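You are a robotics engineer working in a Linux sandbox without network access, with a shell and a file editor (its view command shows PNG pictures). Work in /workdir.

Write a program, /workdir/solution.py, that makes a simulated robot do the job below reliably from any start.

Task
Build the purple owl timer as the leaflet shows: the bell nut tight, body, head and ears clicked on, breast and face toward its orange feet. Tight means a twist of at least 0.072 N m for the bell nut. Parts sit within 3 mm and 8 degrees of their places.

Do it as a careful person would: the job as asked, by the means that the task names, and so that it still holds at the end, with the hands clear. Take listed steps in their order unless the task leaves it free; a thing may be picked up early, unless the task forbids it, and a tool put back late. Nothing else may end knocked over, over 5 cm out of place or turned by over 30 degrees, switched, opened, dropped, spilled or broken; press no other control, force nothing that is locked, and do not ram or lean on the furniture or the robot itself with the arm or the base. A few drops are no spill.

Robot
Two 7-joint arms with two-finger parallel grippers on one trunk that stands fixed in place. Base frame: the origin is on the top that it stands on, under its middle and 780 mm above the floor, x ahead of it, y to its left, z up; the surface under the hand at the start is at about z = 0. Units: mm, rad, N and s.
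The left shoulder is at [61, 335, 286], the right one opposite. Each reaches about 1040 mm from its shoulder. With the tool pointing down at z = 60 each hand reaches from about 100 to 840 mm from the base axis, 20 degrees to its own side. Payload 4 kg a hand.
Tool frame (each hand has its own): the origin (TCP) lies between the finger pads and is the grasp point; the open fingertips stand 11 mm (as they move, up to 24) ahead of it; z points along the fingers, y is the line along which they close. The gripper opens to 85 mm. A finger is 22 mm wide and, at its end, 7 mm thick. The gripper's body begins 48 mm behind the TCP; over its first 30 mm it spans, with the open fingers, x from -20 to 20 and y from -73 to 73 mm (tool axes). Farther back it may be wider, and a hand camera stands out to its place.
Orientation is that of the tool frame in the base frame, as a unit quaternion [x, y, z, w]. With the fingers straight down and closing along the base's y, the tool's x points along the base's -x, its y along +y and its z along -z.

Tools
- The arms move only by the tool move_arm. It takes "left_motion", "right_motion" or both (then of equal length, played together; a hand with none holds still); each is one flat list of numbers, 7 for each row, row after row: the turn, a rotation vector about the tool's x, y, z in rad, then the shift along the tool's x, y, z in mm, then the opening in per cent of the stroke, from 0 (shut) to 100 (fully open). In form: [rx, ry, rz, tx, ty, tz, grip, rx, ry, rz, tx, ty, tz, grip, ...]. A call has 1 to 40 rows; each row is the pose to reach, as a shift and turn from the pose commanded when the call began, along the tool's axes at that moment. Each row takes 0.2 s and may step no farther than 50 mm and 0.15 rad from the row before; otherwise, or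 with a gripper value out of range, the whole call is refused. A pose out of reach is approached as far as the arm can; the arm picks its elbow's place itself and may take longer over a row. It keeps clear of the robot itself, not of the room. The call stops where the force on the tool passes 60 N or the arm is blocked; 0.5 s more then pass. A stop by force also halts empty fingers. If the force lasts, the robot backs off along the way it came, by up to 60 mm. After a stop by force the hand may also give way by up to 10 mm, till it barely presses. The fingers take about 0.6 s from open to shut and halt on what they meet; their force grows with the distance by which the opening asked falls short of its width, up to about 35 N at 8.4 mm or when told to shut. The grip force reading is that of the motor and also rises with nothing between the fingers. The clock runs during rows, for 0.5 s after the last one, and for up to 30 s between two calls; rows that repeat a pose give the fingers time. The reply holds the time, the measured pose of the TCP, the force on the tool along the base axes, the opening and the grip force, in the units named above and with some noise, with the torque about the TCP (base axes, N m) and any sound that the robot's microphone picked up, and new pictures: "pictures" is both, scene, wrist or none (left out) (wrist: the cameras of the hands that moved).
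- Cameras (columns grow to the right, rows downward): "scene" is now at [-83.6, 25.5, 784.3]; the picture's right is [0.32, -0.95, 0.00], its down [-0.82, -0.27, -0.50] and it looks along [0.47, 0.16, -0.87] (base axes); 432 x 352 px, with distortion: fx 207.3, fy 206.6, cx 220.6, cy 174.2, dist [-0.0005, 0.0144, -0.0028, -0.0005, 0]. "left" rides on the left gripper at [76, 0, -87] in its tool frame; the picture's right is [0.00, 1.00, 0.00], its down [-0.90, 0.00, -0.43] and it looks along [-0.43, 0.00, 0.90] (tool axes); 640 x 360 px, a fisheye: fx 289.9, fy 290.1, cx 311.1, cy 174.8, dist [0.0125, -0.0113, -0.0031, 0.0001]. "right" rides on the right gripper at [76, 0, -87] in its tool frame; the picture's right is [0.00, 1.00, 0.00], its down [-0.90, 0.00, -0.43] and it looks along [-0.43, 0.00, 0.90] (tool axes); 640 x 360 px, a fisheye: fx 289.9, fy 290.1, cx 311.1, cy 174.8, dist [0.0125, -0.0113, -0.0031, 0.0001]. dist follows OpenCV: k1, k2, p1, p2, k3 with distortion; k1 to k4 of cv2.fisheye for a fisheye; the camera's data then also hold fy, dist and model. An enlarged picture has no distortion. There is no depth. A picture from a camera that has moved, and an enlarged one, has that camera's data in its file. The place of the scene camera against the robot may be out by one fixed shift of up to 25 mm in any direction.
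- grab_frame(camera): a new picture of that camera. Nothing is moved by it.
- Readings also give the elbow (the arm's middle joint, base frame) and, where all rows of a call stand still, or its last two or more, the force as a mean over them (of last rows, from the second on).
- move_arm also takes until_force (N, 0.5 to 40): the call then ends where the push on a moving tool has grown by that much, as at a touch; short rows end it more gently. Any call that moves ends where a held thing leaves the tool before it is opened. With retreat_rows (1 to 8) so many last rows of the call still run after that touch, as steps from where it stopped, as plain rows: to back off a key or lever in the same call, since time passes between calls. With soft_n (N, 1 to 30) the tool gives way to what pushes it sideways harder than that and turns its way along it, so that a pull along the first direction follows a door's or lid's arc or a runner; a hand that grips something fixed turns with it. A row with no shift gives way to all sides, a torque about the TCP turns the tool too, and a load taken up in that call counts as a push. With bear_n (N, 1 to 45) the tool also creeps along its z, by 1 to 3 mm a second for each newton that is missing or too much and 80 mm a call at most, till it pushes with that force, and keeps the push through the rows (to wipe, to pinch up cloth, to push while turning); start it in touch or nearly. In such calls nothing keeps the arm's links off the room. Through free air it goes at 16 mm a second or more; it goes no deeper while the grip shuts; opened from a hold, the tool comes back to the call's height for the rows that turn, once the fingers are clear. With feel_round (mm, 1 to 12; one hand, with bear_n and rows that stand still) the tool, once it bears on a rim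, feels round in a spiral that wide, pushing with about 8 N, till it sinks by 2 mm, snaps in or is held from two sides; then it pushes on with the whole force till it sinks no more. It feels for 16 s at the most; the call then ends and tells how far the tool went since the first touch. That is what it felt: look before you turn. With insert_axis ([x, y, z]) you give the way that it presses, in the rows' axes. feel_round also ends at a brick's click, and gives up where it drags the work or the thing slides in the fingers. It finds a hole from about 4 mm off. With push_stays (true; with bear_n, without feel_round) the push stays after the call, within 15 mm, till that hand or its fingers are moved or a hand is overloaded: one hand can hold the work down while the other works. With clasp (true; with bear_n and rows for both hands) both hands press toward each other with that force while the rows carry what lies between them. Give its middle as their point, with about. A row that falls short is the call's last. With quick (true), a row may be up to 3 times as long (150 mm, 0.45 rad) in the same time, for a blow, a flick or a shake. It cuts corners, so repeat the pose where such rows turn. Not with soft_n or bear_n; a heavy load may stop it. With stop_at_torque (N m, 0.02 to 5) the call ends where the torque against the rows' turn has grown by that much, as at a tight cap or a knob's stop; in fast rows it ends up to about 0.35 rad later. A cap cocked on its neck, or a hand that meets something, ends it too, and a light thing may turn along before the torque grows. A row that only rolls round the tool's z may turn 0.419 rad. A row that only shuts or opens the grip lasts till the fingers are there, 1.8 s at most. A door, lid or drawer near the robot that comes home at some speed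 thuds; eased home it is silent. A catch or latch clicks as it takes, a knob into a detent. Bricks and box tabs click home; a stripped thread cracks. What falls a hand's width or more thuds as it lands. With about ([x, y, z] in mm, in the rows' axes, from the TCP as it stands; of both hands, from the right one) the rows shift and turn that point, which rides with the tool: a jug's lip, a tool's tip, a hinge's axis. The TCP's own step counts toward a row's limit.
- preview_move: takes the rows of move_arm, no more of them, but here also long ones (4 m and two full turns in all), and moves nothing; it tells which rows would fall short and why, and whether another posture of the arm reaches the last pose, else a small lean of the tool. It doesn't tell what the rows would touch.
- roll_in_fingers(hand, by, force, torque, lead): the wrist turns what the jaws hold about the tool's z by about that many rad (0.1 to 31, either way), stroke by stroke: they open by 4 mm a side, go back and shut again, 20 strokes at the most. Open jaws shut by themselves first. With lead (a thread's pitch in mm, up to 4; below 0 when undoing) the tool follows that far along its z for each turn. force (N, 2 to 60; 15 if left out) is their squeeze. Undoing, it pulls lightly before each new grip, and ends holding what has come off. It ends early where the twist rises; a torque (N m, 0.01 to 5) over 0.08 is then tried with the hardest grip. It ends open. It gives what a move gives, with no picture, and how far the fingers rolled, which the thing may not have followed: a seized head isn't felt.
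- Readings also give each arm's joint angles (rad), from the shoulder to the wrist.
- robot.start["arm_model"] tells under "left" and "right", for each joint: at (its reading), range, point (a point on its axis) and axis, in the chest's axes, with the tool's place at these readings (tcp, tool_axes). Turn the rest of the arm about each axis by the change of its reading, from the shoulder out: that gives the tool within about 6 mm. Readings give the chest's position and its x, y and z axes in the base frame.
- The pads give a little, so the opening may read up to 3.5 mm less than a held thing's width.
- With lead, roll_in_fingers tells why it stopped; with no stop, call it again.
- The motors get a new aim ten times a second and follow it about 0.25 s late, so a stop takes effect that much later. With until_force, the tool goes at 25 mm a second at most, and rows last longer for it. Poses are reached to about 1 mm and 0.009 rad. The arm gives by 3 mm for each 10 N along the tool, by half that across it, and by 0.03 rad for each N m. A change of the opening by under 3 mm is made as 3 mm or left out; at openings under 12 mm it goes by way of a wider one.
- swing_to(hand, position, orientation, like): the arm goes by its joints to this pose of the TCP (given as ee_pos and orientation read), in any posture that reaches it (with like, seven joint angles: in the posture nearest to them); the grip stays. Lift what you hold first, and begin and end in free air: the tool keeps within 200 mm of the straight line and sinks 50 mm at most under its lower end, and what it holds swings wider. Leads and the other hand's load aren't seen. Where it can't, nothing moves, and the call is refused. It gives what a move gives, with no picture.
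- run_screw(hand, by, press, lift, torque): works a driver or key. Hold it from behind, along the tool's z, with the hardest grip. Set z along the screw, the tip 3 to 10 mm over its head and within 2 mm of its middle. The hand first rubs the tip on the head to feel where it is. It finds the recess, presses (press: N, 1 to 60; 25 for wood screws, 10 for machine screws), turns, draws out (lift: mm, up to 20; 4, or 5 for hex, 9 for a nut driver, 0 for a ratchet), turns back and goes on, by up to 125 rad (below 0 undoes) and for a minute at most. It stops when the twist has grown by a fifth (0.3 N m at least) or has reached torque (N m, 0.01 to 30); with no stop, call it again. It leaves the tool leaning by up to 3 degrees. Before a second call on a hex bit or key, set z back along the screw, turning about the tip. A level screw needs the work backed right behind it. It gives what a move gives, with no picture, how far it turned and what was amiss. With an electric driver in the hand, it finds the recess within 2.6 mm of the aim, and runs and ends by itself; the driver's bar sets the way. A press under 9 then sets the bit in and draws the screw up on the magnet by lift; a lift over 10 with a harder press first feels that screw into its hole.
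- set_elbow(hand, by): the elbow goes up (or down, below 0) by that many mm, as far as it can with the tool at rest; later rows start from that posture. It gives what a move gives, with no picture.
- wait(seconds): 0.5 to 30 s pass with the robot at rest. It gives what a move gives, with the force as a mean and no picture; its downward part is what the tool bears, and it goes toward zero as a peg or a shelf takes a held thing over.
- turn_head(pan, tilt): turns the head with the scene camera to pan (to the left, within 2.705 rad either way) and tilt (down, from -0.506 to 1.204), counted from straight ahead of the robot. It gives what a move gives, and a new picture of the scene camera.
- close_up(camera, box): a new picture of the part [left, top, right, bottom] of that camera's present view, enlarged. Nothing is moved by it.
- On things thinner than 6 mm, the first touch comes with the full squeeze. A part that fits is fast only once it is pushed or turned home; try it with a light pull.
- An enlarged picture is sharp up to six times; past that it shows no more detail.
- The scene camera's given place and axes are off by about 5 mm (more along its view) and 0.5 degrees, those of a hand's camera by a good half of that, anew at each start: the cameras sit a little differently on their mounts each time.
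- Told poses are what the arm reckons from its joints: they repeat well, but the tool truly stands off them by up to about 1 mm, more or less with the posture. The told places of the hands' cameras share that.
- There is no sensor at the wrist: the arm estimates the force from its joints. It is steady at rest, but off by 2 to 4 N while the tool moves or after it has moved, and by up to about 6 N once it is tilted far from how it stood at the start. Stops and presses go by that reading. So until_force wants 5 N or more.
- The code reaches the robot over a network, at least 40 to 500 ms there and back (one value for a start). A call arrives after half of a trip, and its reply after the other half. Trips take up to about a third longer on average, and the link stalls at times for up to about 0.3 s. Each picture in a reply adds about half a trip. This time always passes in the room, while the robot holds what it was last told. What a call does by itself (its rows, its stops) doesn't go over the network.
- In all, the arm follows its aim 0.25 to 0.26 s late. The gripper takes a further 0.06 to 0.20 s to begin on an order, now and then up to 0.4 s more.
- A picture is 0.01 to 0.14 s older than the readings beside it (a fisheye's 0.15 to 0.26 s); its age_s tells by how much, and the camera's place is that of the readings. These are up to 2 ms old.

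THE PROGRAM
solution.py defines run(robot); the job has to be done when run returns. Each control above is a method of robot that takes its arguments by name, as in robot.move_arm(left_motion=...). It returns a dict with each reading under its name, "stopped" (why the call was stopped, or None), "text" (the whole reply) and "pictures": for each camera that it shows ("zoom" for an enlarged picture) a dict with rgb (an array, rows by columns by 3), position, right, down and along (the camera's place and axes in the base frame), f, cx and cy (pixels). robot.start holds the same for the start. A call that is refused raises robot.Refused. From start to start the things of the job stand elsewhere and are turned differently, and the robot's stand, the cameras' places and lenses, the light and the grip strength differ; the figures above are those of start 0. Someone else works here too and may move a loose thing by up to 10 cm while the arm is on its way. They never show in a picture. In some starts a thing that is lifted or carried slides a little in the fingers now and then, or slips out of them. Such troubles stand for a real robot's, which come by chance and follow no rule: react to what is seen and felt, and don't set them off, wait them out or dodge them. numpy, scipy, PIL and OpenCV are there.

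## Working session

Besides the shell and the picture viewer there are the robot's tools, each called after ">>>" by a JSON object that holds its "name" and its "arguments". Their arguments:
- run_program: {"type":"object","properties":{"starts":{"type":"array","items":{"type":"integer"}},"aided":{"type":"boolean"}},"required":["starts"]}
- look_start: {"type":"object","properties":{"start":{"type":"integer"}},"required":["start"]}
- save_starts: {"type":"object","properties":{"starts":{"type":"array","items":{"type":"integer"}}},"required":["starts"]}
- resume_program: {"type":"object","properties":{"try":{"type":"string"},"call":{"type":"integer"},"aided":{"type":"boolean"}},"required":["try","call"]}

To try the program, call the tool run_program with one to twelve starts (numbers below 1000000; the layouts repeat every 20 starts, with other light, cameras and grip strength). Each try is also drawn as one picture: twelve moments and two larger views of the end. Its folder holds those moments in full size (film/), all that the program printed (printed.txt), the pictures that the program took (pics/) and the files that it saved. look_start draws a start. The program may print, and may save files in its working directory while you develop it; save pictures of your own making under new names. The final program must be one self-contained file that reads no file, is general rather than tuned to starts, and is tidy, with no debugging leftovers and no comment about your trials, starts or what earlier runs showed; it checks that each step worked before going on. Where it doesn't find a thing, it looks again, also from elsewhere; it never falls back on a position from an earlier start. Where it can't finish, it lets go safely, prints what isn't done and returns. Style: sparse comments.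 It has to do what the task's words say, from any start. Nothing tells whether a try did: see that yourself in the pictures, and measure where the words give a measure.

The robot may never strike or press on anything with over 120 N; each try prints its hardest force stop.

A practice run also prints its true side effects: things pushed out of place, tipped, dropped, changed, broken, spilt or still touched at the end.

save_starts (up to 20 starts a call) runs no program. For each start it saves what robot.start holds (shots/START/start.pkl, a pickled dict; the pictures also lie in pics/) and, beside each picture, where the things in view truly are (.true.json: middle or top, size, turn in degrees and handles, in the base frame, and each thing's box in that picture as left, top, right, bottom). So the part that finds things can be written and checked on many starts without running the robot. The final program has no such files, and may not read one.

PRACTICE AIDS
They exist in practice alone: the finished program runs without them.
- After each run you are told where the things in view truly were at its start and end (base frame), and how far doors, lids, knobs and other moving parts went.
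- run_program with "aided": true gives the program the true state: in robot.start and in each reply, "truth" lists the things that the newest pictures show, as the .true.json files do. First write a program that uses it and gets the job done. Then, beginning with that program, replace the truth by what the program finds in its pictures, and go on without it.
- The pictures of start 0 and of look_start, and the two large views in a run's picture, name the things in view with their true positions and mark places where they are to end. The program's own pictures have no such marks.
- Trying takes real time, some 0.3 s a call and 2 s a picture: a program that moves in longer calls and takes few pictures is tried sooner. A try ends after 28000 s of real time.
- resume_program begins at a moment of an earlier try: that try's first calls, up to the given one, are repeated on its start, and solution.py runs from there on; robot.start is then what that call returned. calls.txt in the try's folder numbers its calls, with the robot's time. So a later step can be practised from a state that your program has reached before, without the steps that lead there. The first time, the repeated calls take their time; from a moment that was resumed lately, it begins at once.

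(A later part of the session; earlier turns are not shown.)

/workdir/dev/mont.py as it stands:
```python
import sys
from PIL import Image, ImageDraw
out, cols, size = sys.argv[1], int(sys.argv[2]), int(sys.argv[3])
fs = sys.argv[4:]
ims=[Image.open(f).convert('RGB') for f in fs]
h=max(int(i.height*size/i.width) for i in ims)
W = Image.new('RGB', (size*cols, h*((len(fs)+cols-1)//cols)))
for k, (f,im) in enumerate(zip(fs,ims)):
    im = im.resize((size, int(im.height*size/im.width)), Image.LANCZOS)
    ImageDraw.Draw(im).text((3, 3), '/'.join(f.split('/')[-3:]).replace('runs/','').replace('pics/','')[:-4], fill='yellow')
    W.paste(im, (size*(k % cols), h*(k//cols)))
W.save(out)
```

>>> {"name": "run_program", "arguments": {"starts": [128,129,130,131,132,133], "aided": true}}

```text
start 128: the program did not end by itself; ended at 18535 s after 7269 calls; force stops 0; side effects: none; picture: runs/021_start128/film.png
truly, at the start (base frame, mm): gold gear middle [245.0, 272.0, 43.0], turned -90.0 degrees; white gear middle [245.0, 327.0, 43.0], turned -90.0 degrees; red gear middle [245.0, 382.0, 43.0], turned -90.0 degrees; spring barrel middle [255.0, 62.0, 43.0], turned -90.0 degrees; gear bridge middle [266.0, -23.0, 42.0], turned -90.0 degrees; timer bell middle [325.0, 297.0, 41.0], turned -90.0 degrees; owl wing middle [435.0, -43.0, 59.0], turned -90.0 degrees; owl wing middle [435.0, 17.0, 59.0], turned -90.0 degrees; bell nut middle [325.0, 377.0, 42.0], turned -90.0 degrees; owl body middle [425.0, 347.0, 66.0], turned -90.0 degrees; owl head middle [426.0, 226.0, 58.0], turned -90.0 degrees; ear tuft middle [355.0, 7.0, 46.0], turned -90.0 degrees; ear tuft middle [355.0, -45.0, 46.0], turned -90.0 degrees; salt spout flap middle [521.0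, -170.0, 137.0], turned to -0.0 degrees (shut 0.0, open 55.0); measuring jug middle [346.0, -184.0, 53.0], turned -65.0 degrees; timer base middle [389.0, 112.0, 66.0], turned -90.0 degrees
truly, at the end (base frame, mm): gold gear middle [410.0, 97.0, 64.0], turned -90.0 degrees; white gear middle [377.0, 157.0, 43.0], turned -115.0 degrees; red gear middle [414.0, 129.0, 64.0], turned -94.0 degrees; spring barrel middle [315.0, 112.0, 43.0], turned -94.0 degrees; gear bridge middle [405.0, 112.0, 77.0], turned -91.0 degrees; timer bell middle [395.0, 113.0, 79.0], turned -162.0 degrees; owl wing middle [312.0, 69.0, 50.0], turned -90.0 degrees; owl wing middle [395.0, 158.0, 91.0], turned -91.0 degrees; bell nut middle [394.0, 113.0, 90.0], turned 179.0 degrees; owl body middle [395.0, 113.0, 82.0], turned -91.0 degrees; owl head middle [426.0, 226.0, 58.0], turned -90.0 degrees; ear tuft middle [355.0, 7.0, 46.0], turned -90.0 degrees; ear tuft middle [355.0, -45.0, 46.0], turned -90.0 degrees; salt spout flap middle [521.0, -170.0, 137.0], turned to -0.0 degrees (shut 0.0, open 55.0); salt canister middle [536.0, -168.0, 68.0], turned -43.0 degrees; timer base middle [389.0, 113.0, 66.0], turned -90.0 degrees
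truly, parts that move: salt spout flap turns from 0 (shut) to 55 (open) degrees: -0 at the start, -0 to -0 on the way, -0 at the end; pepper mill head turns from 0 (shut) to 360 (open) degrees: 0 at the start, 0 to 0 on the way, 0 at the end
nd can take it.
Fitting the white gear: no hand can take it.
Fitting the white gear: no hand can take it.
Fitting the white gear: no hand can take it.
Fitting the white gear: no hand can take it.
Fitting the spring barrel: it is not where it was.
Fitting the spring barrel: it is not where it was.
Fitting the spring barrel: it is not where it was.
Fitting the spring barrel: it is not where it was.
Fitting the spring barrel: it is not where it was.
Fitting the spring barrel: it is not where it was.
Fitting the spring barrel: it is not where it was.
Fitting the spring barrel: it is not where it was.
Fitting the spring barrel: it is not where it was.
Fitting the spring barrel: it is not where it was.
Fitting the spring barrel: it is not where it was.
Fitting the spring barrel: it is not where it was.
Fitting the spring barrel: it is not where it was.
Fitting the spring barrel: it is not where it was.
Fitting the spring barrel: it is not where it was.
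Fitting the spring barrel: it is not where it was.
Fitting the spring barrel: it is not where it was.
Fitting the spring barrel: it is not where it was.
Fitting the spring barrel: it is not where it was.
Fitting the bell nut: it does not come tight.
Fitting the bell nut: it does not come tight.
Fitting the bell nut: it does not come tight.
Fitting the bell nut: it does not come tight.
Fitting the bell nut: it does not come tight.
Fitting the bell nut: it does not come tight.
Fitting the bell nut: it does not come tight.
Fitting the bell nut: it does not come tight.
Fitting the bell nut: it does not come tight.
Fitting the bell nut: it does not come tight.
Fitting the bell nut: it does not come tight.
Fitting the bell nut: it does not come tight.
Fitting the bell nut: it does not come tight.
Fitting the bell nut: it does not come tight.
Fitting the bell nut: it does not come tight.
Fitting the bell nut: it does not come tight.
Fitting the bell nut: it does not come tight.
Fitting the bell nut: it does not come tight.
Fitting the bell nut: it does not come tight.
Fitting the wing: it is not on its seat.
Fitting the wing: it is not where it was.
Fitting the wing: it is not where it was.
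Fitting the wing: it is not where it was.
Fitting the wing: it is not where it was.
Fitting the wing: it is not where it was.
Fitting the wing: it is not where it was.
Fitting the wing: it is not where it was.
Fitting the wing: it is not where it was.
Fitting the wing: it is not where it was.
Fitting the wing: it is not where it was.

start 129: the program ran to its end; ended at 1019 s after 456 calls; force stops 0; side effects: none; picture: runs/021_start129/film.png
truly, at the start (base frame, mm): gold gear middle [195.0, 222.0, 43.0], turned -90.0 degrees; white gear middle [195.0, 277.0, 43.0], turned -90.0 degrees; red gear middle [195.0, 332.0, 43.0], turned -90.0 degrees; spring barrel middle [205.0, 12.0, 43.0], turned -90.0 degrees; gear bridge middle [215.0, -73.0, 42.0], turned -90.0 degrees; timer bell middle [275.0, 247.0, 41.0], turned -90.0 degrees; owl wing middle [385.0, -93.0, 59.0], turned -90.0 degrees; owl wing middle [385.0, -33.0, 59.0], turned -90.0 degrees; bell nut middle [275.0, 327.0, 42.0], turned -90.0 degrees; owl body middle [375.0, 297.0, 66.0], turned -90.0 degrees; owl head middle [376.0, 176.0, 58.0], turned -90.0 degrees; ear tuft middle [305.0, -43.0, 46.0], turned -90.0 degrees; ear tuft middle [305.0, -95.0, 46.0], turned -90.0 degrees; salt spout flap middle [471.0, -221.0, 137.0], turned to -0.0 degrees (shut 0.0, open 55.0); salt canister middle [486.0, -218.0, 68.0], turned -43.0 degrees; owl leaflet middle [562.0, 106.0, 133.0], turned -91.0 degrees
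truly, at the end (base frame, mm): gold gear middle [359.0, 45.0, 64.0], turned -81.0 degrees; white gear middle [367.0, 62.0, 64.0], turned -113.0 degrees; red gear middle [362.0, 78.0, 64.0], turned -93.0 degrees; spring barrel middle [344.0, 62.0, 64.0], turned -77.0 degrees; gear bridge middle [354.0, 62.0, 77.0], turned -89.0 degrees; timer bell middle [344.0, 62.0, 81.0], turned -85.0 degrees; owl wing middle [385.0, -93.0, 59.0], turned -90.0 degrees; owl wing middle [385.0, -33.0, 59.0], turned -90.0 degrees; bell nut middle [344.0, 62.0, 91.0], turned -111.0 degrees; owl body middle [96.0, 82.0, 35.0], turned 96.0 degrees; owl head middle [377.0, 177.0, 58.0], turned -91.0 degrees; ear tuft middle [305.0, -43.0, 46.0], turned -90.0 degrees; ear tuft middle [305.0, -95.0, 46.0], turned -90.0 degrees; pepper mill head middle [508.0, -490.0, 160.0], turned to 0.0 degrees (shut 0.0, open 360.0); salt spout flap middle [471.0, -221.0, 137.0], turned to -0.0 degrees (shut 0.0, open 55.0); butter wrapper middle [330.0, -461.0, 31.0], its own corners [[318.0, -440.0, 30.0], [309.0, -473.0, 31.0], [341.0, -482.0, 31.0], [350.0, -449.0, 30.0]], 100% lying open
truly, parts that move: salt spout flap turns from 0 (shut) to 55 (open) degrees: -0 at the start, -0 to -0 on the way, -0 at the end; pepper mill head turns from 0 (shut) to 360 (open) degrees: 0 at the start, 0 to 0 on the way, 0 at the end
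The body is nowhere to be seen.
Not fitted: body, wing, wing, head, ear, ear
cpu 256.005644881

start 130: the program ran to its end; ended at 13473 s after 6031 calls; force stops 0; side effects: none; picture: runs/021_start130/film.png
truly, at the start (base frame, mm): gold gear middle [195.0, 222.0, 43.0], turned -90.0 degrees; white gear middle [195.0, 277.0, 43.0], turned -90.0 degrees; red gear middle [195.0, 332.0, 43.0], turned -90.0 degrees; spring barrel middle [205.0, 12.0, 43.0], turned -90.0 degrees; gear bridge middle [215.0, -73.0, 42.0], turned -90.0 degrees; timer bell middle [275.0, 247.0, 41.0], turned -90.0 degrees; owl wing middle [385.0, -93.0, 59.0], turned -90.0 degrees; owl wing middle [385.0, -33.0, 59.0], turned -90.0 degrees; bell nut middle [275.0, 327.0, 42.0], turned -90.0 degrees; owl body middle [375.0, 297.0, 66.0], turned -90.0 degrees; owl head middle [376.0, 176.0, 58.0], turned -90.0 degrees; ear tuft middle [305.0, -43.0, 46.0], turned -90.0 degrees; ear tuft middle [305.0, -95.0, 46.0], turned -90.0 degrees; salt spout flap middle [471.0, -221.0, 137.0], turned to -0.0 degrees (shut 0.0, open 55.0); owl leaflet middle [558.0, 169.0, 133.0], turned -89.0 degrees; salt canister middle [486.0, -218.0, 68.0], turned -43.0 degrees
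truly, at the end (base frame, mm): gold gear middle [364.0, -4.0, 43.0], turned -85.0 degrees; white gear middle [201.0, 270.0, 65.0], turned 111.0 degrees; red gear middle [307.0, 3.0, 43.0], turned 48.0 degrees; spring barrel middle [287.0, 3.0, 43.0], turned -84.0 degrees; gear bridge middle [352.0, 15.0, 47.0], turned -83.0 degrees; timer bell middle [309.0, 205.0, 41.0], turned -139.0 degrees; owl wing middle [388.0, -141.0, 59.0], turned -90.0 degrees; owl wing middle [388.0, -81.0, 59.0], turned -90.0 degrees; bell nut middle [387.0, 41.0, 42.0], turned 111.0 degrees; owl body middle [191.0, 202.0, 78.0], turned -102.0 degrees; owl head middle [380.0, 128.0, 58.0], turned -89.0 degrees; ear tuft middle [308.0, -91.0, 46.0], turned -90.0 degrees; ear tuft middle [308.0, -143.0, 46.0], turned -90.0 degrees; pepper mill head middle [508.0, -490.0, 160.0], turned to 0.0 degrees (shut 0.0, open 360.0); salt spout flap middle [471.0, -221.0, 137.0], turned to -0.0 degrees (shut 0.0, open 55.0); butter wrapper middle [330.0, -461.0, 31.0], its own corners [[318.0, -440.0, 30.0], [309.0, -473.0, 31.0], [341.0, -482.0, 31.0], [350.0, -449.0, 30.0]], 100% lying open
truly, parts that move: salt spout flap turns from 0 (shut) to 55 (open) degrees: -0 at the start, -0 to -0 on the way, -0 at the end; pepper mill head turns from 0 (shut) to 360 (open) degrees: 0 at the start, 0 to 0 on the way, 0 at the end
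ing the spring barrel: no hand can take it.
Fitting the spring barrel: no hand can take it.
Fitting the spring barrel: no hand can take it.
Fitting the spring barrel: no hand can take it.
Fitting the bridge: it is not on its seat.
The bridge is nowhere to be seen.
Fitting the bell: the hand met something on its way down.
Fitting the bell: the hand met something on its way down.
Fitting the bell: the hand met something on its way down.
Fitting the bell: the hand met something on its way down.
Fitting the bell: the hand met something on its way down.
Fitting the bell: the hand met something on its way down.
Fitting the bell: the hand met something on its way down.
Fitting the bell: the hand met something on its way down.
Fitting the bell: the hand met something on its way down.
Fitting the bell: the right arm fell short.
Fitting the bell: the hand met something on its way down.
Fitting the bell: the hand met something on its way down.
Fitting the bell: the hand met something on its way down.
Fitting the bell: the hand met something on its way down.
Fitting the bell: the hand met something on its way down.
Fitting the bell: the hand met something on its way down.
Fitting the bell: the hand met something on its way down.
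Fitting the bell: the hand met something on its way down.
Fitting the bell: the hand met something on its way down.
Fitting the bell nut: it is not where it was.
Fitting the bell nut: it does not come tight.
Fitting the bell nut: no hand can take it.
Fitting the bell nut: no hand can take it.
Fitting the bell nut: no hand can take it.
Fitting the bell nut: no hand can take it.
Fitting the bell nut: no hand can take it.
Fitting the bell nut: no hand can take it.
Fitting the bell nut: no hand can take it.
Fitting the bell nut: no hand can take it.
Fitting the bell nut: no hand can take it.
Fitting the bell nut: no hand can take it.
Fitting the bell nut: no hand can take it.
Fitting the bell nut: no hand can take it.
Fitting the bell nut: no hand can take it.
Fitting the bell nut: no hand can take it.
Fitting the bell nut: no hand can take it.
Fitting the bell nut: no hand can take it.
Fitting the bell nut: no hand can take it.
Fitting the body: it does not click.
Fitting the body: it did not stay where it was put.
Fitting the body: it does not click.
Fitting the body: it is not where it was.
The body is nowhere to be seen.
Not fitted: red gear, gold gear, spring barrel, bridge, bell, bell nut, body, wing, wing, head, ear, ear
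cpu 3289.489920891

start 131: the program ran to its end; ended at 3483 s after 1611 calls; force stops 0; side effects: none; picture: runs/021_start131/film.png
truly, at the start (base frame, mm): gold gear middle [195.0, 222.0, 43.0], turned -90.0 degrees; white gear middle [195.0, 277.0, 43.0], turned -90.0 degrees; red gear middle [195.0, 332.0, 43.0], turned -90.0 degrees; spring barrel middle [205.0, 12.0, 43.0], turned -90.0 degrees; gear bridge middle [215.0, -73.0, 42.0], turned -90.0 degrees; timer bell middle [275.0, 247.0, 41.0], turned -90.0 degrees; owl wing middle [385.0, -93.0, 59.0], turned -90.0 degrees; owl wing middle [385.0, -33.0, 59.0], turned -90.0 degrees; bell nut middle [275.0, 327.0, 42.0], turned -90.0 degrees; owl body middle [375.0, 297.0, 66.0], turned -90.0 degrees; owl head middle [376.0, 176.0, 58.0], turned -90.0 degrees; ear tuft middle [305.0, -43.0, 46.0], turned -90.0 degrees; ear tuft middle [305.0, -95.0, 46.0], turned -90.0 degrees; salt spout flap middle [471.0, -221.0, 137.0], turned to -0.0 degrees (shut 0.0, open 55.0); owl leaflet middle [563.0, 111.0, 133.0], turned -92.0 degrees; timer base middle [339.0, 62.0, 66.0], turned -90.0 degrees
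truly, at the end (base frame, mm): gold gear middle [262.0, 155.0, 43.0], turned 103.0 degrees; white gear middle [367.0, 63.0, 64.0], turned -115.0 degrees; red gear middle [362.0, 79.0, 64.0], turned -176.0 degrees; spring barrel middle [344.0, 62.0, 64.0], turned -78.0 degrees; gear bridge middle [354.0, 62.0, 77.0], turned -89.0 degrees; timer bell middle [343.0, 63.0, 81.0], turned -90.0 degrees; owl wing middle [342.0, 107.0, 91.0], turned -88.0 degrees; owl wing middle [346.0, -5.0, 59.0], turned -89.0 degrees; bell nut middle [343.0, 62.0, 91.0], turned -108.0 degrees; owl body middle [343.0, 62.0, 82.0], turned -88.0 degrees; owl head middle [337.0, 194.0, 62.0], turned -14.0 degrees; ear tuft middle [305.0, -43.0, 46.0], turned -90.0 degrees; ear tuft middle [305.0, -95.0, 46.0], turned -90.0 degrees; pepper mill head middle [508.0, -490.0, 160.0], turned to 0.0 degrees (shut 0.0, open 360.0); salt spout flap middle [471.0, -221.0, 137.0], turned to -0.0 degrees (shut 0.0, open 55.0); butter wrapper middle [330.0, -461.0, 31.0], its own corners [[318.0, -440.0, 30.0], [309.0, -473.0, 31.0], [341.0, -482.0, 31.0], [350.0, -449.0, 30.0]], 100% lying open
truly, parts that move: salt spout flap turns from 0 (shut) to 55 (open) degrees: -0 at the start, -0 to -0 on the way, -0 at the end; pepper mill head turns from 0 (shut) to 360 (open) degrees: 0 at the start, 0 to 0 on the way, 0 at the end
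Fitting the wing: no hand can take it.
Fitting the wing: no hand can take it.
Fitting the wing: no hand can take it.
Fitting the wing: no hand can take it.
Fitting the wing: no hand can take it.
Fitting the wing: no hand can take it.
Fitting the wing: no hand can take it.
Fitting the wing: no hand can take it.
Fitting the wing: no hand can take it.
Fitting the wing: no hand can take it.
Fitting the wing: no hand can take it.
Fitting the wing: no hand can take it.
Fitting the wing: no hand can take it.
Fitting the wing: no hand can take it.
Fitting the wing: no hand can take it.
Fitting the wing: no hand can take it.
Fitting the wing: no hand can take it.
Fitting the wing: no hand can take it.
Fitting the wing: no hand can take it.
Fitting the head: no hand can take it.
Fitting the head: no hand can take it.
Fitting the head: no hand can take it.
Not fitted: gold gear, wing, head, ear, ear
cpu 929.764615136

start 132: the program ran to its end; ended at 3850 s after 1746 calls; force stops 1, the hardest at 70 N; side effects: owl base tipped; picture: runs/021_start132/film.png
truly, at the start (base frame, mm): gold gear middle [245.0, 272.0, 43.0], turned -90.0 degrees; white gear middle [245.0, 327.0, 43.0], turned -90.0 degrees; red gear middle [245.0, 382.0, 43.0], turned -90.0 degrees; spring barrel middle [255.0, 62.0, 43.0], turned -90.0 degrees; gear bridge middle [266.0, -24.0, 42.0], turned -90.0 degrees; timer bell middle [325.0, 297.0, 41.0], turned -90.0 degrees; owl wing middle [435.0, -43.0, 59.0], turned -90.0 degrees; owl wing middle [435.0, 17.0, 59.0], turned -90.0 degrees; bell nut middle [325.0, 377.0, 42.0], turned -90.0 degrees; owl body middle [425.0, 347.0, 66.0], turned -90.0 degrees; owl head middle [426.0, 226.0, 58.0], turned -90.0 degrees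; ear tuft middle [355.0, 7.0, 46.0], turned -90.0 degrees; ear tuft middle [355.0, -45.0, 46.0], turned -90.0 degrees; salt spout flap middle [521.0, -171.0, 137.0], turned to -0.0 degrees (shut 0.0, open 55.0); salt canister middle [536.0, -168.0, 68.0], turned -43.0 degrees; owl leaflet middle [618.0, 212.0, 133.0], turned -91.0 degrees
truly, at the end (base frame, mm): gold gear middle [311.0, 217.0, 43.0], turned -141.0 degrees; white gear middle [365.0, 168.0, 55.0], turned 146.0 degrees; red gear middle [373.0, 161.0, 67.0], turned 133.0 degrees; spring barrel middle [353.0, 172.0, 75.0], turned 140.0 degrees; gear bridge middle [351.0, 160.0, 64.0], turned 142.0 degrees; timer bell middle [344.0, 159.0, 73.0], turned 143.0 degrees; owl wing middle [308.0, 172.0, 48.0], turned 144.0 degrees; owl wing middle [367.0, 126.0, 89.0], turned 130.0 degrees; bell nut middle [339.0, 150.0, 71.0], turned 147.0 degrees; owl body middle [343.0, 157.0, 72.0], turned 142.0 degrees; owl head middle [383.0, 242.0, 62.0], turned 15.0 degrees; ear tuft middle [355.0, 7.0, 46.0], turned -90.0 degrees; ear tuft middle [355.0, -45.0, 46.0], turned -90.0 degrees; pepper mill head middle [558.0, -440.0, 160.0], turned to 0.0 degrees (shut 0.0, open 360.0); serving spoon middle [322.0, -582.0, 65.0], turned -134.0 degrees; butter wrapper middle [380.0, -411.0, 31.0], its own corners [[368.0, -390.0, 30.0], [359.0, -423.0, 31.0], [391.0, -432.0, 31.0], [400.0, -399.0, 30.0]], 100% lying open
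truly, parts that move: salt spout flap turns from 0 (shut) to 55 (open) degrees: -0 at the start, -0 to -0 on the way, -0 at the end; pepper mill head turns from 0 (shut) to 360 (open) degrees: 0 at the start, 0 to 0 on the way, 0 at the end
Fitting the gold gear: it did not stay where it was put.
Fitting the gold gear: it did not stay where it was put.
Fitting the gold gear: it did not stay where it was put.
Fitting the gold gear: it is not where it was.
Fitting the gold gear: it did not stay where it was put.
Fitting the gold gear: it did not stay where it was put.
Fitting the gold gear: it did not stay where it was put.
Fitting the gold gear: it did not stay where it was put.
Fitting the gold gear: it did not stay where it was put.
Fitting the gold gear: it did not stay where it was put.
Fitting the gold gear: it did not stay where it was put.
Fitting the gold gear: it did not stay where it was put.
Fitting the gold gear: it did not stay where it was put.
Fitting the gold gear: it did not stay where it was put.
Fitting the head: no hand can take it.
Fitting the head: the left hand met something on its way.
Fitting the head: it did not stay where it was put.
Fitting the head: it is not where it was.
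Fitting the head: it is not where it was.
Not fitted: gold gear, head, ear, ear
cpu 945.99900982

start 133: the program did not end by itself; ended at 14224 s after 2268 calls; force stops 0; side effects: none; picture: runs/021_start133/film.png
truly, at the start (base frame, mm): gold gear middle [195.0, 222.0, 43.0], turned -90.0 degrees; white gear middle [195.0, 277.0, 43.0], turned -90.0 degrees; red gear middle [195.0, 332.0, 43.0], turned -90.0 degrees; spring barrel middle [205.0, 12.0, 43.0], turned -90.0 degrees; gear bridge middle [216.0, -73.0, 42.0], turned -90.0 degrees; timer bell middle [275.0, 247.0, 41.0], turned -90.0 degrees; owl wing middle [385.0, -93.0, 59.0], turned -90.0 degrees; owl wing middle [385.0, -33.0, 59.0], turned -90.0 degrees; bell nut middle [275.0, 327.0, 42.0], turned -90.0 degrees; owl body middle [375.0, 297.0, 66.0], turned -90.0 degrees; owl head middle [376.0, 176.0, 58.0], turned -90.0 degrees; ear tuft middle [305.0, -43.0, 46.0], turned -90.0 degrees; ear tuft middle [305.0, -95.0, 46.0], turned -90.0 degrees; salt spout flap middle [471.0, -220.0, 137.0], turned to -0.0 degrees (shut 0.0, open 55.0); salt canister middle [486.0, -218.0, 68.0], turned -43.0 degrees; owl leaflet middle [546.0, 167.0, 133.0], turned -91.0 degrees
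truly, at the end (base frame, mm): gold gear middle [284.0, 153.0, 43.0], turned -46.0 degrees; white gear middle [367.0, 64.0, 65.0], turned -108.0 degrees; red gear middle [181.0, 300.0, 43.0], turned -98.0 degrees; spring barrel middle [344.0, 63.0, 65.0], turned -68.0 degrees; gear bridge middle [354.0, 63.0, 77.0], turned -91.0 degrees; timer bell middle [344.0, 64.0, 81.0], turned 42.0 degrees; owl wing middle [343.0, 108.0, 91.0], turned -89.0 degrees; owl wing middle [344.0, 18.0, 91.0], turned -89.0 degrees; bell nut middle [343.0, 63.0, 91.0], turned -6.0 degrees; owl body middle [344.0, 63.0, 82.0], turned -89.0 degrees; owl head middle [340.0, 63.0, 128.0], turned -89.0 degrees; ear tuft middle [305.0, -42.0, 46.0], turned -90.0 degrees; ear tuft middle [265.0, -7.0, 46.0], turned -90.0 degrees; timer base middle [338.0, 63.0, 66.0], turned -89.0 degrees; maple block middle [295.0, 123.0, 23.0], turned -90.0 degrees; measuring jug middle [296.0, -234.0, 53.0], turned -65.0 degrees
truly, parts that move: salt spout flap turns from 0 (shut) to 55 (open) degrees: -0 at the start, -0 to -0 on the way, -0 at the end; pepper mill head turns from 0 (shut) to 360 (open) degrees: 0 at the start, 0 to 0 on the way, 0 at the end
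Fitting the red gear: the fingers missed it.
Fitting the red gear: the fingers missed it.
The red gear is nowhere to be seen.
Fitting the gold gear: it did not stay where it was put.
Fitting the bell nut: it does not come tight.
Fitting the bell nut: it does not come tight.
Fitting the bell nut: it does not come tight.
Fitting the bell nut: it does not come tight.
Fitting the bell nut: it does not come tight.
Fitting the bell nut: it does not come tight.
Fitting the bell nut: it does not come tight.
Fitting the bell nut: it does not come tight.
Fitting the bell nut: it does not come tight.
Fitting the bell nut: it does not come tight.
Fitting the bell nut: it does not come tight.
Fitting the bell nut: it does not come tight.
Fitting the bell nut: it does not come tight.
Fitting the bell nut: it does not come tight.
Fitting the bell nut: it does not come tight.
Fitting the bell nut: it does not come tight.
Fitting the bell nut: it does not come tight.
Fitting the bell nut: it does not come tight.
Fitting the bell nut: it does not come tight.
Fitting the wing: it does not go on.
Fitting the ear: the hand met something on its way down.
Fitting the ear: the hand met something on its way down.
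Fitting the ear: the hand met something on its way down.
```

```bash
cd /workdir; for s in 128 129 130 131 132 133; do echo == $s; grep "^DROP\|^RESULT\|^!" runs/021_start$s/log.txt | awk '{ if ($1=="DROP") printf "D "; else printf "%s:%s  ", $2 $3, $NF }'; echo; ls runs/021_start$s/insp*.pkl | wc -l; done; tail -3 runs/021_start133/log.txt | cut -c1-200; tail -3 runs/021_start128/log.txt | cut -c1-200; du -sh runs
```

```text
== 128
D whitegear:False  redgear:True  goldgear:True  D springbarrel:False  bridgeTrue:True  D bellTrue:True  D bellnut:False  D bodyTrue:True  D wingTrue:True  D 
759
== 129
D whitegear:True  D redgear:True  goldgear:True  D springbarrel:True  D bridgeTrue:True  bellTrue:True  D bellnut:True  D bodyFalse:False  
17
== 130
D whitegear:True  D redgear:False  D goldgear:False  D springbarrel:False  bridgeFalse:False  D bellFalse:False  D bellnut:False  D bodyFalse:False  
539
== 131
D whitegear:True  D redgear:True  D goldgear:False  D springbarrel:True  D bridgeTrue:True  bellTrue:True  bellnut:True  D bodyTrue:True  D wingTrue:True  D wingFalse:False  D headFalse:False  
101
== 132
D whitegear:True  D redgear:True  D goldgear:False  D springbarrel:True  D bridgeTrue:True  D bellTrue:True  D bellnut:True  D bodyTrue:True  D wingTrue:True  D wingTrue:True  D headFalse:False  
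117
== 133
D whitegear:True  D redgear:False  D goldgear:False  D springbarrel:True  D bridgeTrue:True  bellTrue:True  D bellnut:False  D bodyTrue:True  D wingTrue:True  D wingTrue:True  headTrue:True  D 
119
[2268] plan ear NONE (5.8s)
[2268] plan ear NONE (5.3s)
[2268] plan ear NONE (5.3s)
      fit1610 inspect 0.19 [ 206.6 -110.2  114.5] yaw 0.3 lean 174.8
[7265] inspect wing 0.00 [ 210.1 -100.    82.3] yaw 0.1 lean 178.2 TRUE c [312.0, 69.0, 50.0] foot 29.0 yaw 0 tilt 68 (3.5s)
    7267 move_arm t=18531.5 l [436.8, -44.7, 280.8] F [-1.8, 1.4, 3.4] w 85.3  
6.0G	runs
```

```bash
cd /workdir; cat > dev/drop.sh <<'EOF'
#!/bin/bash
# usage: drop.sh run "part" lines
awk -v p="DROP $2" 'index($0,p)==1{f=1} f' runs/$1/log.txt | grep "^\[\|^DROP\|^Fitting\|^RESULT\|^The" | grep -v "\] find\|\] pick\|calibrate" | sed -E 's/np.float64//g; s/ \([0-9.]+s\)$//; s/in_hand (.*) gain 0 off \[\]/hand \1/; s/ +/ /g' | awk '{k=$0; sub(/^\[[0-9]+\]/,"",k); if(k==l){n++}else{if(n)print "  x" n+1; n=0; print}; l=k}' | head -$3 | cut -c1-175
EOF
chmod +x dev/drop.sh; dev/drop.sh 021_start128 "white" 4; dev/drop.sh 021_start128 "spring" 7;  dev/drop.sh 021_start130 "red" 9; dev/drop.sh 021_start130 "gold" 7; dev/drop.sh 021_start131 "gold" 24
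```

```text
DROP white gear at row 15 of 17 [394.28 134.65 133.84 -3.87 0. ]
Fitting the white gear: dropped on purpose.
[67] inspect white gear 0.00 [394.4 134.7 96.9] yaw -23.6 lean 0.2 TRUE c [377.0, 155.0, 43.0] foot 36.0 yaw -25 tilt 0
[76] inspect white gear 0.58 [378.6 154.2 35.9] yaw -0.0 lean 0.0 TRUE c [377.0, 155.0, 43.0] foot 36.0 yaw -25 tilt 0
DROP spring barrel at row 11 of 13 [362.86 116. 145.97 -3.25 0. ]
Fitting the spring barrel: dropped on purpose.
[337] inspect spring barrel 0.00 [361.8 116.1 116.1] yaw -0.5 lean 0.1 TRUE c [315.0, 111.0, 43.0] foot 36.0 yaw -4 tilt 180
[346] inspect spring barrel 0.00 [396.8 112.2 57.9] yaw -0.4 lean 0.0 TRUE c [315.0, 111.0, 43.0] foot 36.0 yaw -4 tilt 180
[355] inspect spring barrel 0.32 [533.2 15.3 3.4] yaw 178.2 lean 95.9 TRUE c [315.0, 111.0, 43.0] foot 36.0 yaw -4 tilt 180
[361] inspect spring barrel 0.00 [530. 52.9 48. ] yaw 91.9 lean 97.2 TRUE c [315.0, 111.0, 43.0] foot 36.0 yaw -4 tilt 180
[370] inspect spring barrel 0.34 [193.7 143.7 17. ] yaw -89.9 lean 108.1 TRUE c [315.0, 111.0, 43.0] foot 36.0 yaw -4 tilt 180
DROP red gear at row 21 of 23 [360.55 44.31 133.14 -1.7 0. ]
Fitting the red gear: dropped on purpose.
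[138] inspect red gear 0.31 [348.4 71.5 55.7] yaw -0.0 lean 0.0 TRUE c [346.0, 72.0, 65.0] foot 58.0 yaw -21 tilt 0
[147] inspect red gear 0.00 [300.1 73.9 45.9] yaw -101.1 lean 109.2 TRUE c [346.0, 72.0, 65.0] foot 58.0 yaw -21 tilt 0
[153] inspect red gear 0.00 [304.6 43.7 44.4] yaw -0.0 lean 102.2 TRUE c [346.0, 72.0, 65.0] foot 58.0 yaw -21 tilt 0
[159] inspect red gear 0.63 [347.4 71.2 68.2] yaw 179.9 lean 174.6 TRUE c [346.0, 72.0, 65.0] foot 58.0 yaw -21 tilt 0
[159] plan red gear NONE
  x6
[160] plan red gear 11.3 right [340.06 66.84 87.41 -2.62 0.08] [270.3 141.49 68.46 -2.62 -0.05] 0 (14.0, 2, (-3.141592653589793), 7, 2.5)
DROP gold gear at row 11 of 22 [251.09 46.87 73.23 -1.48 0. ]
Fitting the gold gear: dropped on purpose.
[563] inspect gold gear 0.00 [265.8 42.5 57.2] yaw -0.6 lean 0.2 TRUE c [215.0, 59.0, 43.0] foot 36.0 yaw 7 tilt 0
[572] inspect gold gear 0.60 [216.7 58.6 34.9] yaw 0.0 lean 0.0 TRUE c [215.0, 59.0, 43.0] foot 36.0 yaw 7 tilt 0
[573] plan gold gear 5.2 right [216.65 58.57 63.71 -1.47 0. ] [360.24 43.94 98.71 -1.49 0. ] 13 (12, (8.5), (0.0), 0, 4)
[575] measure gold gear True [216.6 58.6 34.9] yaw 0.0 lean 0.0 TRUE c [215.0, 59.0, 43.0] foot 36.0 yaw 7 tilt 0
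[579] hand gold gear thinks [216.9 58.7 34.9] yaw 0.0 lean 0.0 TRUE c [216.0, 59.0, 43.0] foot 36.0 yaw 7 tilt 0
DROP gold gear at row 15 of 19 [336.78 30.64 117.08 -1.45 0. ]
Fitting the gold gear: dropped on purpose.
[193] inspect gold gear 0.00 [352.7 20.6 87.1] yaw 1.1 lean 0.4 TRUE c [260.0, 57.0, 43.0] foot 30.0 yaw -42 tilt 109
[202] inspect gold gear 0.36 [254. 56.6 44.4] yaw -86.5 lean 108.4 TRUE c [260.0, 57.0, 43.0] foot 30.0 yaw -42 tilt 109
[208] inspect gold gear 0.00 [297.4 51.9 45.7] yaw -90.0 lean 107.9 TRUE c [260.0, 57.0, 43.0] foot 30.0 yaw -42 tilt 109
[214] inspect gold gear 0.00 [360.6 45.8 57.7] yaw 1.1 lean 0.0 TRUE c [260.0, 57.0, 43.0] foot 30.0 yaw -42 tilt 109
[229] inspect gold gear 0.35 [301.2 77.6 33.5] yaw 1.4 lean 85.2 TRUE c [260.0, 57.0, 43.0] foot 30.0 yaw -42 tilt 109
[235] inspect gold gear 0.34 [302.9 57.5 41.6] yaw 0.8 lean 86.0 TRUE c [260.0, 57.0, 43.0] foot 30.0 yaw -42 tilt 109
[244] inspect gold gear 0.00 [347. 99. 46.7] yaw 0.6 lean 111.5 TRUE c [260.0, 57.0, 43.0] foot 30.0 yaw -42 tilt 109
[268] inspect gold gear 0.59 [253.8 57.1 45.4] yaw -96.4 lean 110.0 TRUE c [260.0, 57.0, 43.0] foot 30.0 yaw -42 tilt 109
[268] plan gold gear NONE
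  x3
[269] plan gold gear 5.1 left [262.45 57.59 63.31 -3.08 -0.35] [264.85 149.77 64.89 -4.71 0. ] 0 (18.0, 2, (1.5707963267948966), 0, 4.5)
[271] measure gold gear True [254.6 56.8 45.4] yaw -96.4 lean 110.0 TRUE c [260.0, 57.0, 43.0] foot 30.0 yaw -42 tilt 109
[275] hand gold gear thinks [254.6 56.9 45.4] yaw -96.4 lean 110.0 TRUE c [260.0, 57.0, 44.0] foot 30.0 yaw -41 tilt 110
[285] inspect gold gear 0.52 [265.1 148.4 45.2] yaw -175.0 lean 113.4 TRUE c [265.0, 142.0, 43.0] foot 30.0 yaw 225 tilt 109
[285] plan gold gear NONE
  x3
[286] plan gold gear 3.7 left [264.77 138.74 62.5 -4.75 -0.41] [264.85 149.77 64.89 -4.71 0. ] 0 (18.0, 2, (1.5707963267948966), 0, 4.5)
[288] measure gold gear True [264.8 149.1 45.2] yaw -173.2 lean 113.4 TRUE c [265.0, 142.0, 43.0] foot 30.0 yaw 225 tilt 109
[292] hand gold gear thinks [265.1 149.1 45.2] yaw -173.2 lean 113.4 TRUE c [265.0, 142.0, 44.0] foot 31.0 yaw 218 tilt 110
[302] inspect gold gear 0.57 [266. 146.4 46.4] yaw 156.7 lean 113.5 TRUE c [266.0, 140.0, 43.0] foot 30.0 yaw 226 tilt 109
[302] plan gold gear NONE
  x3
```

```bash
cd /workdir; dev/drop.sh 021_start132 "gold" 16; dev/drop.sh 021_start133 "red" 12;  dev/drop.sh 021_start133 "gold" 14; grep -h "left the tool" runs/01[3-7]*/printed.txt | grep " w 0\.\| w 1\.[0-9] " | cut -c1-140
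```

```text
DROP gold gear at row 20 of 22 [411.33 60.87 126.78 -1.49 0. ]
Fitting the gold gear: dropped on purpose.
[162] inspect gold gear 0.00 [411.8 60.8 97.7] yaw -1.5 lean 0.2 TRUE c [382.0, 25.0, 43.0] foot 30.0 yaw 147 tilt 109
[171] inspect gold gear 0.55 [383.9 19.2 45.2] yaw 10.4 lean 109.2 TRUE c [382.0, 25.0, 43.0] foot 30.0 yaw 147 tilt 109
[171] plan gold gear NONE
  x3
[175] plan gold gear 12.8 left [381.52 30.93 62.96 -4.51 0.16] [315.01 197.39 66.01 -1.57 -0.17] 0 (18.0, 2, (-1.7453292519943295), 7, 4.5)
[177] measure gold gear True [384.2 20.8 45.2] yaw 11.1 lean 109.2 TRUE c [382.0, 25.0, 43.0] foot 30.0 yaw 147 tilt 109
[181] hand gold gear thinks [384.8 21. 45.2] yaw 11.1 lean 109.2 TRUE c [383.0, 26.0, 44.0] foot 31.0 yaw 154 tilt 110
[193] inspect gold gear 0.37 [307.4 191.9 46.3] yaw -79.9 lean 98.4 TRUE c [313.0, 193.0, 43.0] foot 30.0 yaw -40 tilt 109
Fitting the gold gear: it did not stay where it was put.
[204] inspect gold gear 0.36 [307. 191.1 45.6] yaw -73.8 lean 97.8 TRUE c [313.0, 193.0, 43.0] foot 30.0 yaw -40 tilt 109
[213] inspect gold gear 0.33 [307.3 191.2 46.7] yaw -82.0 lean 98.6 TRUE c [313.0, 193.0, 43.0] foot 30.0 yaw -40 tilt 109
[219] inspect gold gear 0.37 [359.5 124. 39.7] yaw -76.3 lean 84.4 TRUE c [313.0, 193.0, 43.0] foot 30.0 yaw -40 tilt 109
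[225] inspect gold gear 0.35 [409.2 95.2 73.8] yaw -179.3 lean 174.8 TRUE c [313.0, 193.0, 43.0] foot 30.0 yaw -40 tilt 109
[234] inspect gold gear 0.59 [312.9 199.9 44.6] yaw 179.0 lean 110.8 TRUE c [313.0, 193.0, 43.0] foot 30.0 yaw -40 tilt 109
DROP red gear at row 9 of 23 [267.86 204.81 85.69 -1.67 0. ]
Fitting the red gear: dropped on purpose.
[114] inspect red gear 0.00 [277.7 186.7 57.2] yaw -0.0 lean 0.3 TRUE c [240.0, 249.0, 43.0] foot 36.0 yaw -9 tilt 0
[123] inspect red gear 0.00 [240.2 249.9 50.7] yaw 179.8 lean 172.4 TRUE c [181.0, 299.0, 43.0] foot 36.0 yaw -8 tilt 0
[129] inspect red gear 0.00 [240.2 249.9 37.6] yaw -0.0 lean 0.0 TRUE c [181.0, 299.0, 43.0] foot 36.0 yaw -8 tilt 0
[135] inspect red gear 0.00 [362. 77.2 59.6] yaw 0.3 lean 0.0 TRUE c [181.0, 299.0, 43.0] foot 36.0 yaw -8 tilt 0
[145] inspect red gear 0.00 [181.6 299.6 50.5] yaw -180.0 lean 179.7 TRUE c [181.0, 299.0, 43.0] foot 36.0 yaw -8 tilt 0
[152] inspect red gear 0.00 [182.4 298.7 37.6] yaw -0.0 lean 0.0 TRUE c [181.0, 299.0, 43.0] foot 36.0 yaw -8 tilt 0
[174] inspect red gear 0.00 [181.5 300.6 51.2] yaw 179.9 lean 176.1 TRUE c [181.0, 299.0, 43.0] foot 36.0 yaw -8 tilt 0
[181] inspect red gear 0.00 [181.1 300.3 37.6] yaw -0.0 lean 0.0 TRUE c [181.0, 299.0, 43.0] foot 36.0 yaw -8 tilt 0
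[205] inspect red gear 0.34 [362.6 78. 74.3] yaw -179.3 lean 176.4 TRUE c [181.0, 299.0, 43.0] foot 36.0 yaw -8 tilt 0
[219] inspect red gear 0.00 [180.9 300.3 50.9] yaw -179.8 lean 174.8 TRUE c [181.0, 299.0, 43.0] foot 36.0 yaw -8 tilt 0
DROP gold gear at row 19 of 22 [355.13 13.76 113.69 -1.46 0. ]
Fitting the gold gear: dropped on purpose.
[701] inspect gold gear 0.00 [362.7 11.3 98.8] yaw 0.5 lean 0.0 TRUE c [312.0, -11.0, 43.0] foot 30.0 yaw 216 tilt 109
[710] inspect gold gear 0.48 [313.2 -16.1 46.8] yaw -3.6 lean 110.1 TRUE c [312.0, -11.0, 43.0] foot 30.0 yaw 216 tilt 109
[710] plan gold gear NONE
  x3
[714] plan gold gear 7.8 left [314.05 -7.5 64.7 -1.67 -0.35] [284.82 160.67 66.75 -4.71 0. ] 0 (18.0, 2, (1.5707963267948966), 0, 4.5)
[716] measure gold gear True [311.3 -15.4 46.8] yaw -6.9 lean 110.1 TRUE c [312.0, -11.0, 43.0] foot 30.0 yaw 216 tilt 109
[720] hand gold gear thinks [311.6 -15.4 46.8] yaw -6.9 lean 110.1 TRUE c [313.0, -11.0, 44.0] foot 30.0 yaw 217 tilt 109
[731] inspect gold gear 0.53 [283.4 159.7 46.2] yaw -169.4 lean 108.7 TRUE c [283.0, 153.0, 43.0] foot 30.0 yaw 45 tilt 109
[731] plan gold gear NONE
  x3
[732] plan gold gear 3.6 left [283.61 151.49 64.25 -4.69 -0.33] [284.82 160.67 66.75 -4.71 0. ] 0 (18.0, 2, (1.5707963267948966), 0, 4.5)
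[734] measure gold gear True [283.4 159.3 46.2] yaw -169.6 lean 108.7 TRUE c [283.0, 153.0, 43.0] foot 30.0 yaw 45 tilt 109
    138 move_arm t=383.1 l [409.5, 348.3, 167.7] F [1.1, 0.1, 0.1] w 0.0 {'stopped': 'stopped in row 5 (left hand): the held thing left the 
    149 move_arm t=397.4 l [363.1, 204.5, 185.1] F [1.2, -0.9, -0.5] w 0.0 {'stopped': 'stopped in row 9 (left hand): the held thing left th
    98 move_arm t=139.8 r [296.2, 130.8, 123.4] F [2.1, 1.2, -1.9] w 1.6 {'stopped': 'stopped in row 7 (right hand): the held thing left the
    167 move_arm t=388.7 l [266.9, 377.8, 71.9] F [-0.8, 0.2, 0.5] w 0.0 {'stopped': 'stopped in row 5 (left hand): the held thing left the 
    127 move_arm t=247.2 r [250.5, -11.6, 76.0] F [1.7, 0.0, -0.6] w 0.0 {'stopped': 'stopped in row 6 (right hand): the held thing left the
    167 move_arm t=320.4 r [289.5, 180.0, 69.9] F [1.2, 1.0, -2.0] w 0.0 {'stopped': 'stopped in row 5 (right hand): the held thing left the
```

```bash
cd /workdir; awk 'index($0,"DROP bell nut")==1{f=1} f' runs/021_start133/log.txt | grep -v "fit[0-9]\|swing_to" | sed -n '1,400p' | grep "^\[\|roll_in\|^Fitting" | grep -v "\] find\|\] pick" | sed -E 's/np.float64//g; s/ \([0-9.]+s\)$//; s/ +/ /g' | head -24 | cut -c1-260; echo; awk 'index($0,"DROP bell nut")==1{f=1} f' runs/021_start128/log.txt | grep  "roll_in" | head -8 | cut -c1-260;  echo; grep "roll_in" runs/020_start121/log.txt | cut -c1-260
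```

```text
Fitting the bell nut: dropped on purpose.
[1193] inspect bell nut 0.00 [312. 61.2 117.1] yaw 1.5 lean 0.2 TRUE c [273.0, 77.0, 42.0] foot 36.0 yaw -31 tilt 180
[1202] inspect bell nut 0.47 [272.5 76.8 35.3] yaw -0.0 lean 0.0 TRUE c [273.0, 77.0, 42.0] foot 36.0 yaw -31 tilt 180
[1203] plan bell nut 5.0 right [272.54 76.75 61.53 -3.35 0. ] [345.91 61.64 113.46 -3.33 0. ] 0 (17.6, (6.0), 0, 0, 4)
[1205] measure bell nut True [272.7 77.5 35.3] yaw -0.0 lean 0.0 TRUE c [273.0, 77.0, 42.0] foot 36.0 yaw -31 tilt 180
[1209] in_hand bell nut gain 0 off [] thinks [272.7 77.2 35.3] yaw -0.0 lean 0.0 TRUE c [273.0, 77.0, 42.0] foot 36.0 yaw -30 tilt 180
[1211] measure base True [345.7 61.7 37.6] yaw 0.5 lean 0.0 TRUE c [339.0, 61.0, 66.0] foot 36.0 yaw 0 tilt 0
[1212] in_hand bell nut gain 0 off [] thinks [314. 67.2 117.3] yaw 1.4 lean 0.0 TRUE c [314.0, 67.0, 124.0] foot 118.0 yaw -29 tilt 180
[1216] insert bell nut left [-0.1 -0.6 -2.1]
 1217 roll_in_fingers t=2104.4 r [344.1, 62.3, 111.8] F [0.7, 2.8, 0.6] w 26.2 {'fingers rolled': 15.01, 'strokes': 6} 
 1219 roll_in_fingers t=2176.7 r [344.2, 62.2, 115.2] F [0.1, 2.1, 1.8] w 26.2 {'fingers rolled': 15.708, 'strokes': 6} 
 1221 roll_in_fingers t=2248.2 r [346.2, 62.3, 116.3] F [0.3, 2.3, -1.2] w 26.2 {'fingers rolled': 15.708, 'strokes': 6} 
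 1223 roll_in_fingers t=2320.0 r [345.8, 61.6, 115.6] F [1.4, 2.2, -1.4] w 26.2 {'fingers rolled': 15.708, 'strokes': 6} 
 1225 roll_in_fingers t=2392.3 r [346.4, 62.4, 116.7] F [1.8, 2.5, -0.8] w 26.2 {'fingers rolled': 15.708, 'strokes': 6} 
 1227 roll_in_fingers t=2464.9 r [344.1, 60.8, 117.5] F [0.8, 0.8, 0.6] w 26.2 {'fingers rolled': 15.708, 'strokes': 6} 
 1229 roll_in_fingers t=2537.2 r [342.0, 61.3, 116.5] F [0.9, 2.3, -0.9] w 26.2 {'fingers rolled': 15.708, 'strokes': 6} 
 1231 roll_in_fingers t=2609.9 r [343.5, 62.7, 116.9] F [-0.8, 2.4, -0.2] w 26.2 {'fingers rolled': 15.708, 'strokes': 6} 
Fitting the bell nut: it does not come tight.
[1242] inspect bell nut 0.00 [343.7 62.6 90.4] yaw -141.0 lean 1.5 TRUE c [344.0, 63.0, 91.0] foot 86.0 yaw 15 tilt 180
[1251] inspect bell nut 0.00 [345.7 61.7 87.2] yaw 0.5 lean 0.0 TRUE c [344.0, 63.0, 91.0] foot 86.0 yaw 15 tilt 180
[1260] inspect bell nut 0.00 [432.4 -28.6 46.7] yaw -90.7 lean 89.1 TRUE c [344.0, 63.0, 91.0] foot 86.0 yaw 15 tilt 180
[1266] inspect bell nut 0.00 [393.7 48.7 47.1] yaw -140.5 lean 89.9 TRUE c [344.0, 63.0, 91.0] foot 86.0 yaw 15 tilt 180
[1275] inspect bell nut 0.00 [431.2 172.6 46.9] yaw 91.2 lean 90.7 TRUE c [344.0, 63.0, 91.0] foot 86.0 yaw 15 tilt 180
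[1284] inspect bell nut 0.00 [431. 254.6 46.6] yaw 87.7 lean 90.7 TRUE c [344.0, 63.0, 91.0] foot 86.0 yaw 15 tilt 180

    3832 roll_in_fingers t=8800.2 l [395.1, 113.7, 115.9] F [-1.1, 1.0, 0.1] w 26.6 {'fingers rolled': 16.005, 'strokes': 6} 
    3834 roll_in_fingers t=8845.8 l [394.6, 113.0, 120.0] F [-0.9, 1.3, -0.2] w 0.0 {'stopped': 'the grip shut on nothing', 'fingers rolled': 6.458, 'strokes': 3} 
    3835 roll_in_fingers t=8867.0 l [394.4, 112.4, 119.8] F [0.4, 0.1, 0.0] w 0.0 {'stopped': 'the grip shut on nothing', 'fingers rolled': 3.142, 'strokes': 2} 
    3836 roll_in_fingers t=8869.2 l [394.5, 112.3, 119.8] F [0.5, 0.0, 0.0] w 0.0 {'stopped': 'the jaws are shut, and hold nothing'} 
    3837 roll_in_fingers t=8871.3 l [394.5, 112.4, 119.8] F [0.5, 0.0, 0.0] w 0.0 {'stopped': 'the jaws are shut, and hold nothing'} 
    3838 roll_in_fingers t=8873.5 l [394.5, 112.4, 119.8] F [0.5, 0.0, 0.0] w 0.0 {'stopped': 'the jaws are shut, and hold nothing'} 
    3839 roll_in_fingers t=8875.6 l [394.5, 112.4, 119.8] F [0.5, 0.0, -0.1] w 0.0 {'stopped': 'the jaws are shut, and hold nothing'} 
    3840 roll_in_fingers t=8877.8 l [394.5, 112.4, 119.8] F [0.5, 0.0, 0.0] w 0.0 {'stopped': 'the jaws are shut, and hold nothing'} 

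    176 roll_in_fingers t=370.0 l [344.4, 162.6, 113.9] F [1.4, 0.4, -1.7] w 27.9 {'fingers rolled': 16.005, 'strokes': 6} 
    178 roll_in_fingers t=430.5 l [344.1, 161.9, 111.4] F [-0.4, 1.0, -2.2] w 27.9 {'fingers rolled': 13.614, 'strokes': 5} 
    180 roll_in_fingers t=483.1 l [344.2, 161.9, 112.5] F [0.3, -0.5, -0.1] w 27.9 {'stopped': 'the twist at the wrist rose to the torque asked for', 'fingers rolled': 7.871, 'strokes': 5} 
    182 roll_in_fingers t=495.6 l [343.4, 161.1, 114.3] F [1.2, 0.4, 0.1] w 27.6 {'stopped': 'the twist at the wrist rose to the torque asked for', 'fingers rolled': 0.175, 'strokes': 2} 
```

```bash
cd /workdir; grep -B1 "\] inspect red gear" runs/021_start133/log.txt | grep fit | head -8; r=runs/021_start133; n=$(grep -B1 "^\[145\] inspect" $r/log.txt | grep -o "fit[0-9]*" | head -1); m=$(grep -B1 "^\[152\] inspect" $r/log.txt | grep -o "fit[0-9]*" | head -1); r2=runs/021_start130; k=$(grep -B1 "^\[159\] inspect" $r2/log.txt | grep -o "fit[0-9]*" | head -1); r3=runs/021_start132; j=$(grep -B1 "^\[193\] inspect" $r3/log.txt | grep -o "fit[0-9]*" | head -1);  r4=runs/021_start128; i=$(grep -B1 "^\[76\] inspect" $r4/log.txt | grep -o "fit[0-9]*" | head -1); nx(){ printf "fit%03d" $((10#${1:3}+1)); }; python dev/mont.py /tmp/m.png 4 400 $r/$n.jpg $r/$(nx $n).jpg $r2/$k.jpg $r2/$(nx $k).jpg $r3/$j.jpg $r3/$(nx $j).jpg $r4/$i.jpg $r4/$(nx $i).jpg
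```

```text
      fit015 inspect 0.01 [282.5 187.8  69.7] yaw -0.0 lean 1.6
      fit017 inspect 0.02 [249.1 256.7  71.9] yaw -178.7 lean 170.9
      fit019 inspect 0.01 [249.8 256.5  57.5] yaw 0.0 lean 1.9
      fit021 inspect 0.14 [362.1  80.5  75.5] yaw 179.9 lean 171.0
      fit023 inspect 0.14 [196.2 311.7  95.1] yaw -179.9 lean 176.2
      fit025 inspect 0.15 [196.4 311.3  94.5] yaw -180.0 lean 176.2
      fit027 inspect 0.15 [196.7 312.1  95.6] yaw -180.0 lean 176.3
      fit029 inspect 0.12 [196.8 312.3  83.9] yaw -0.0 lean 0.0
```

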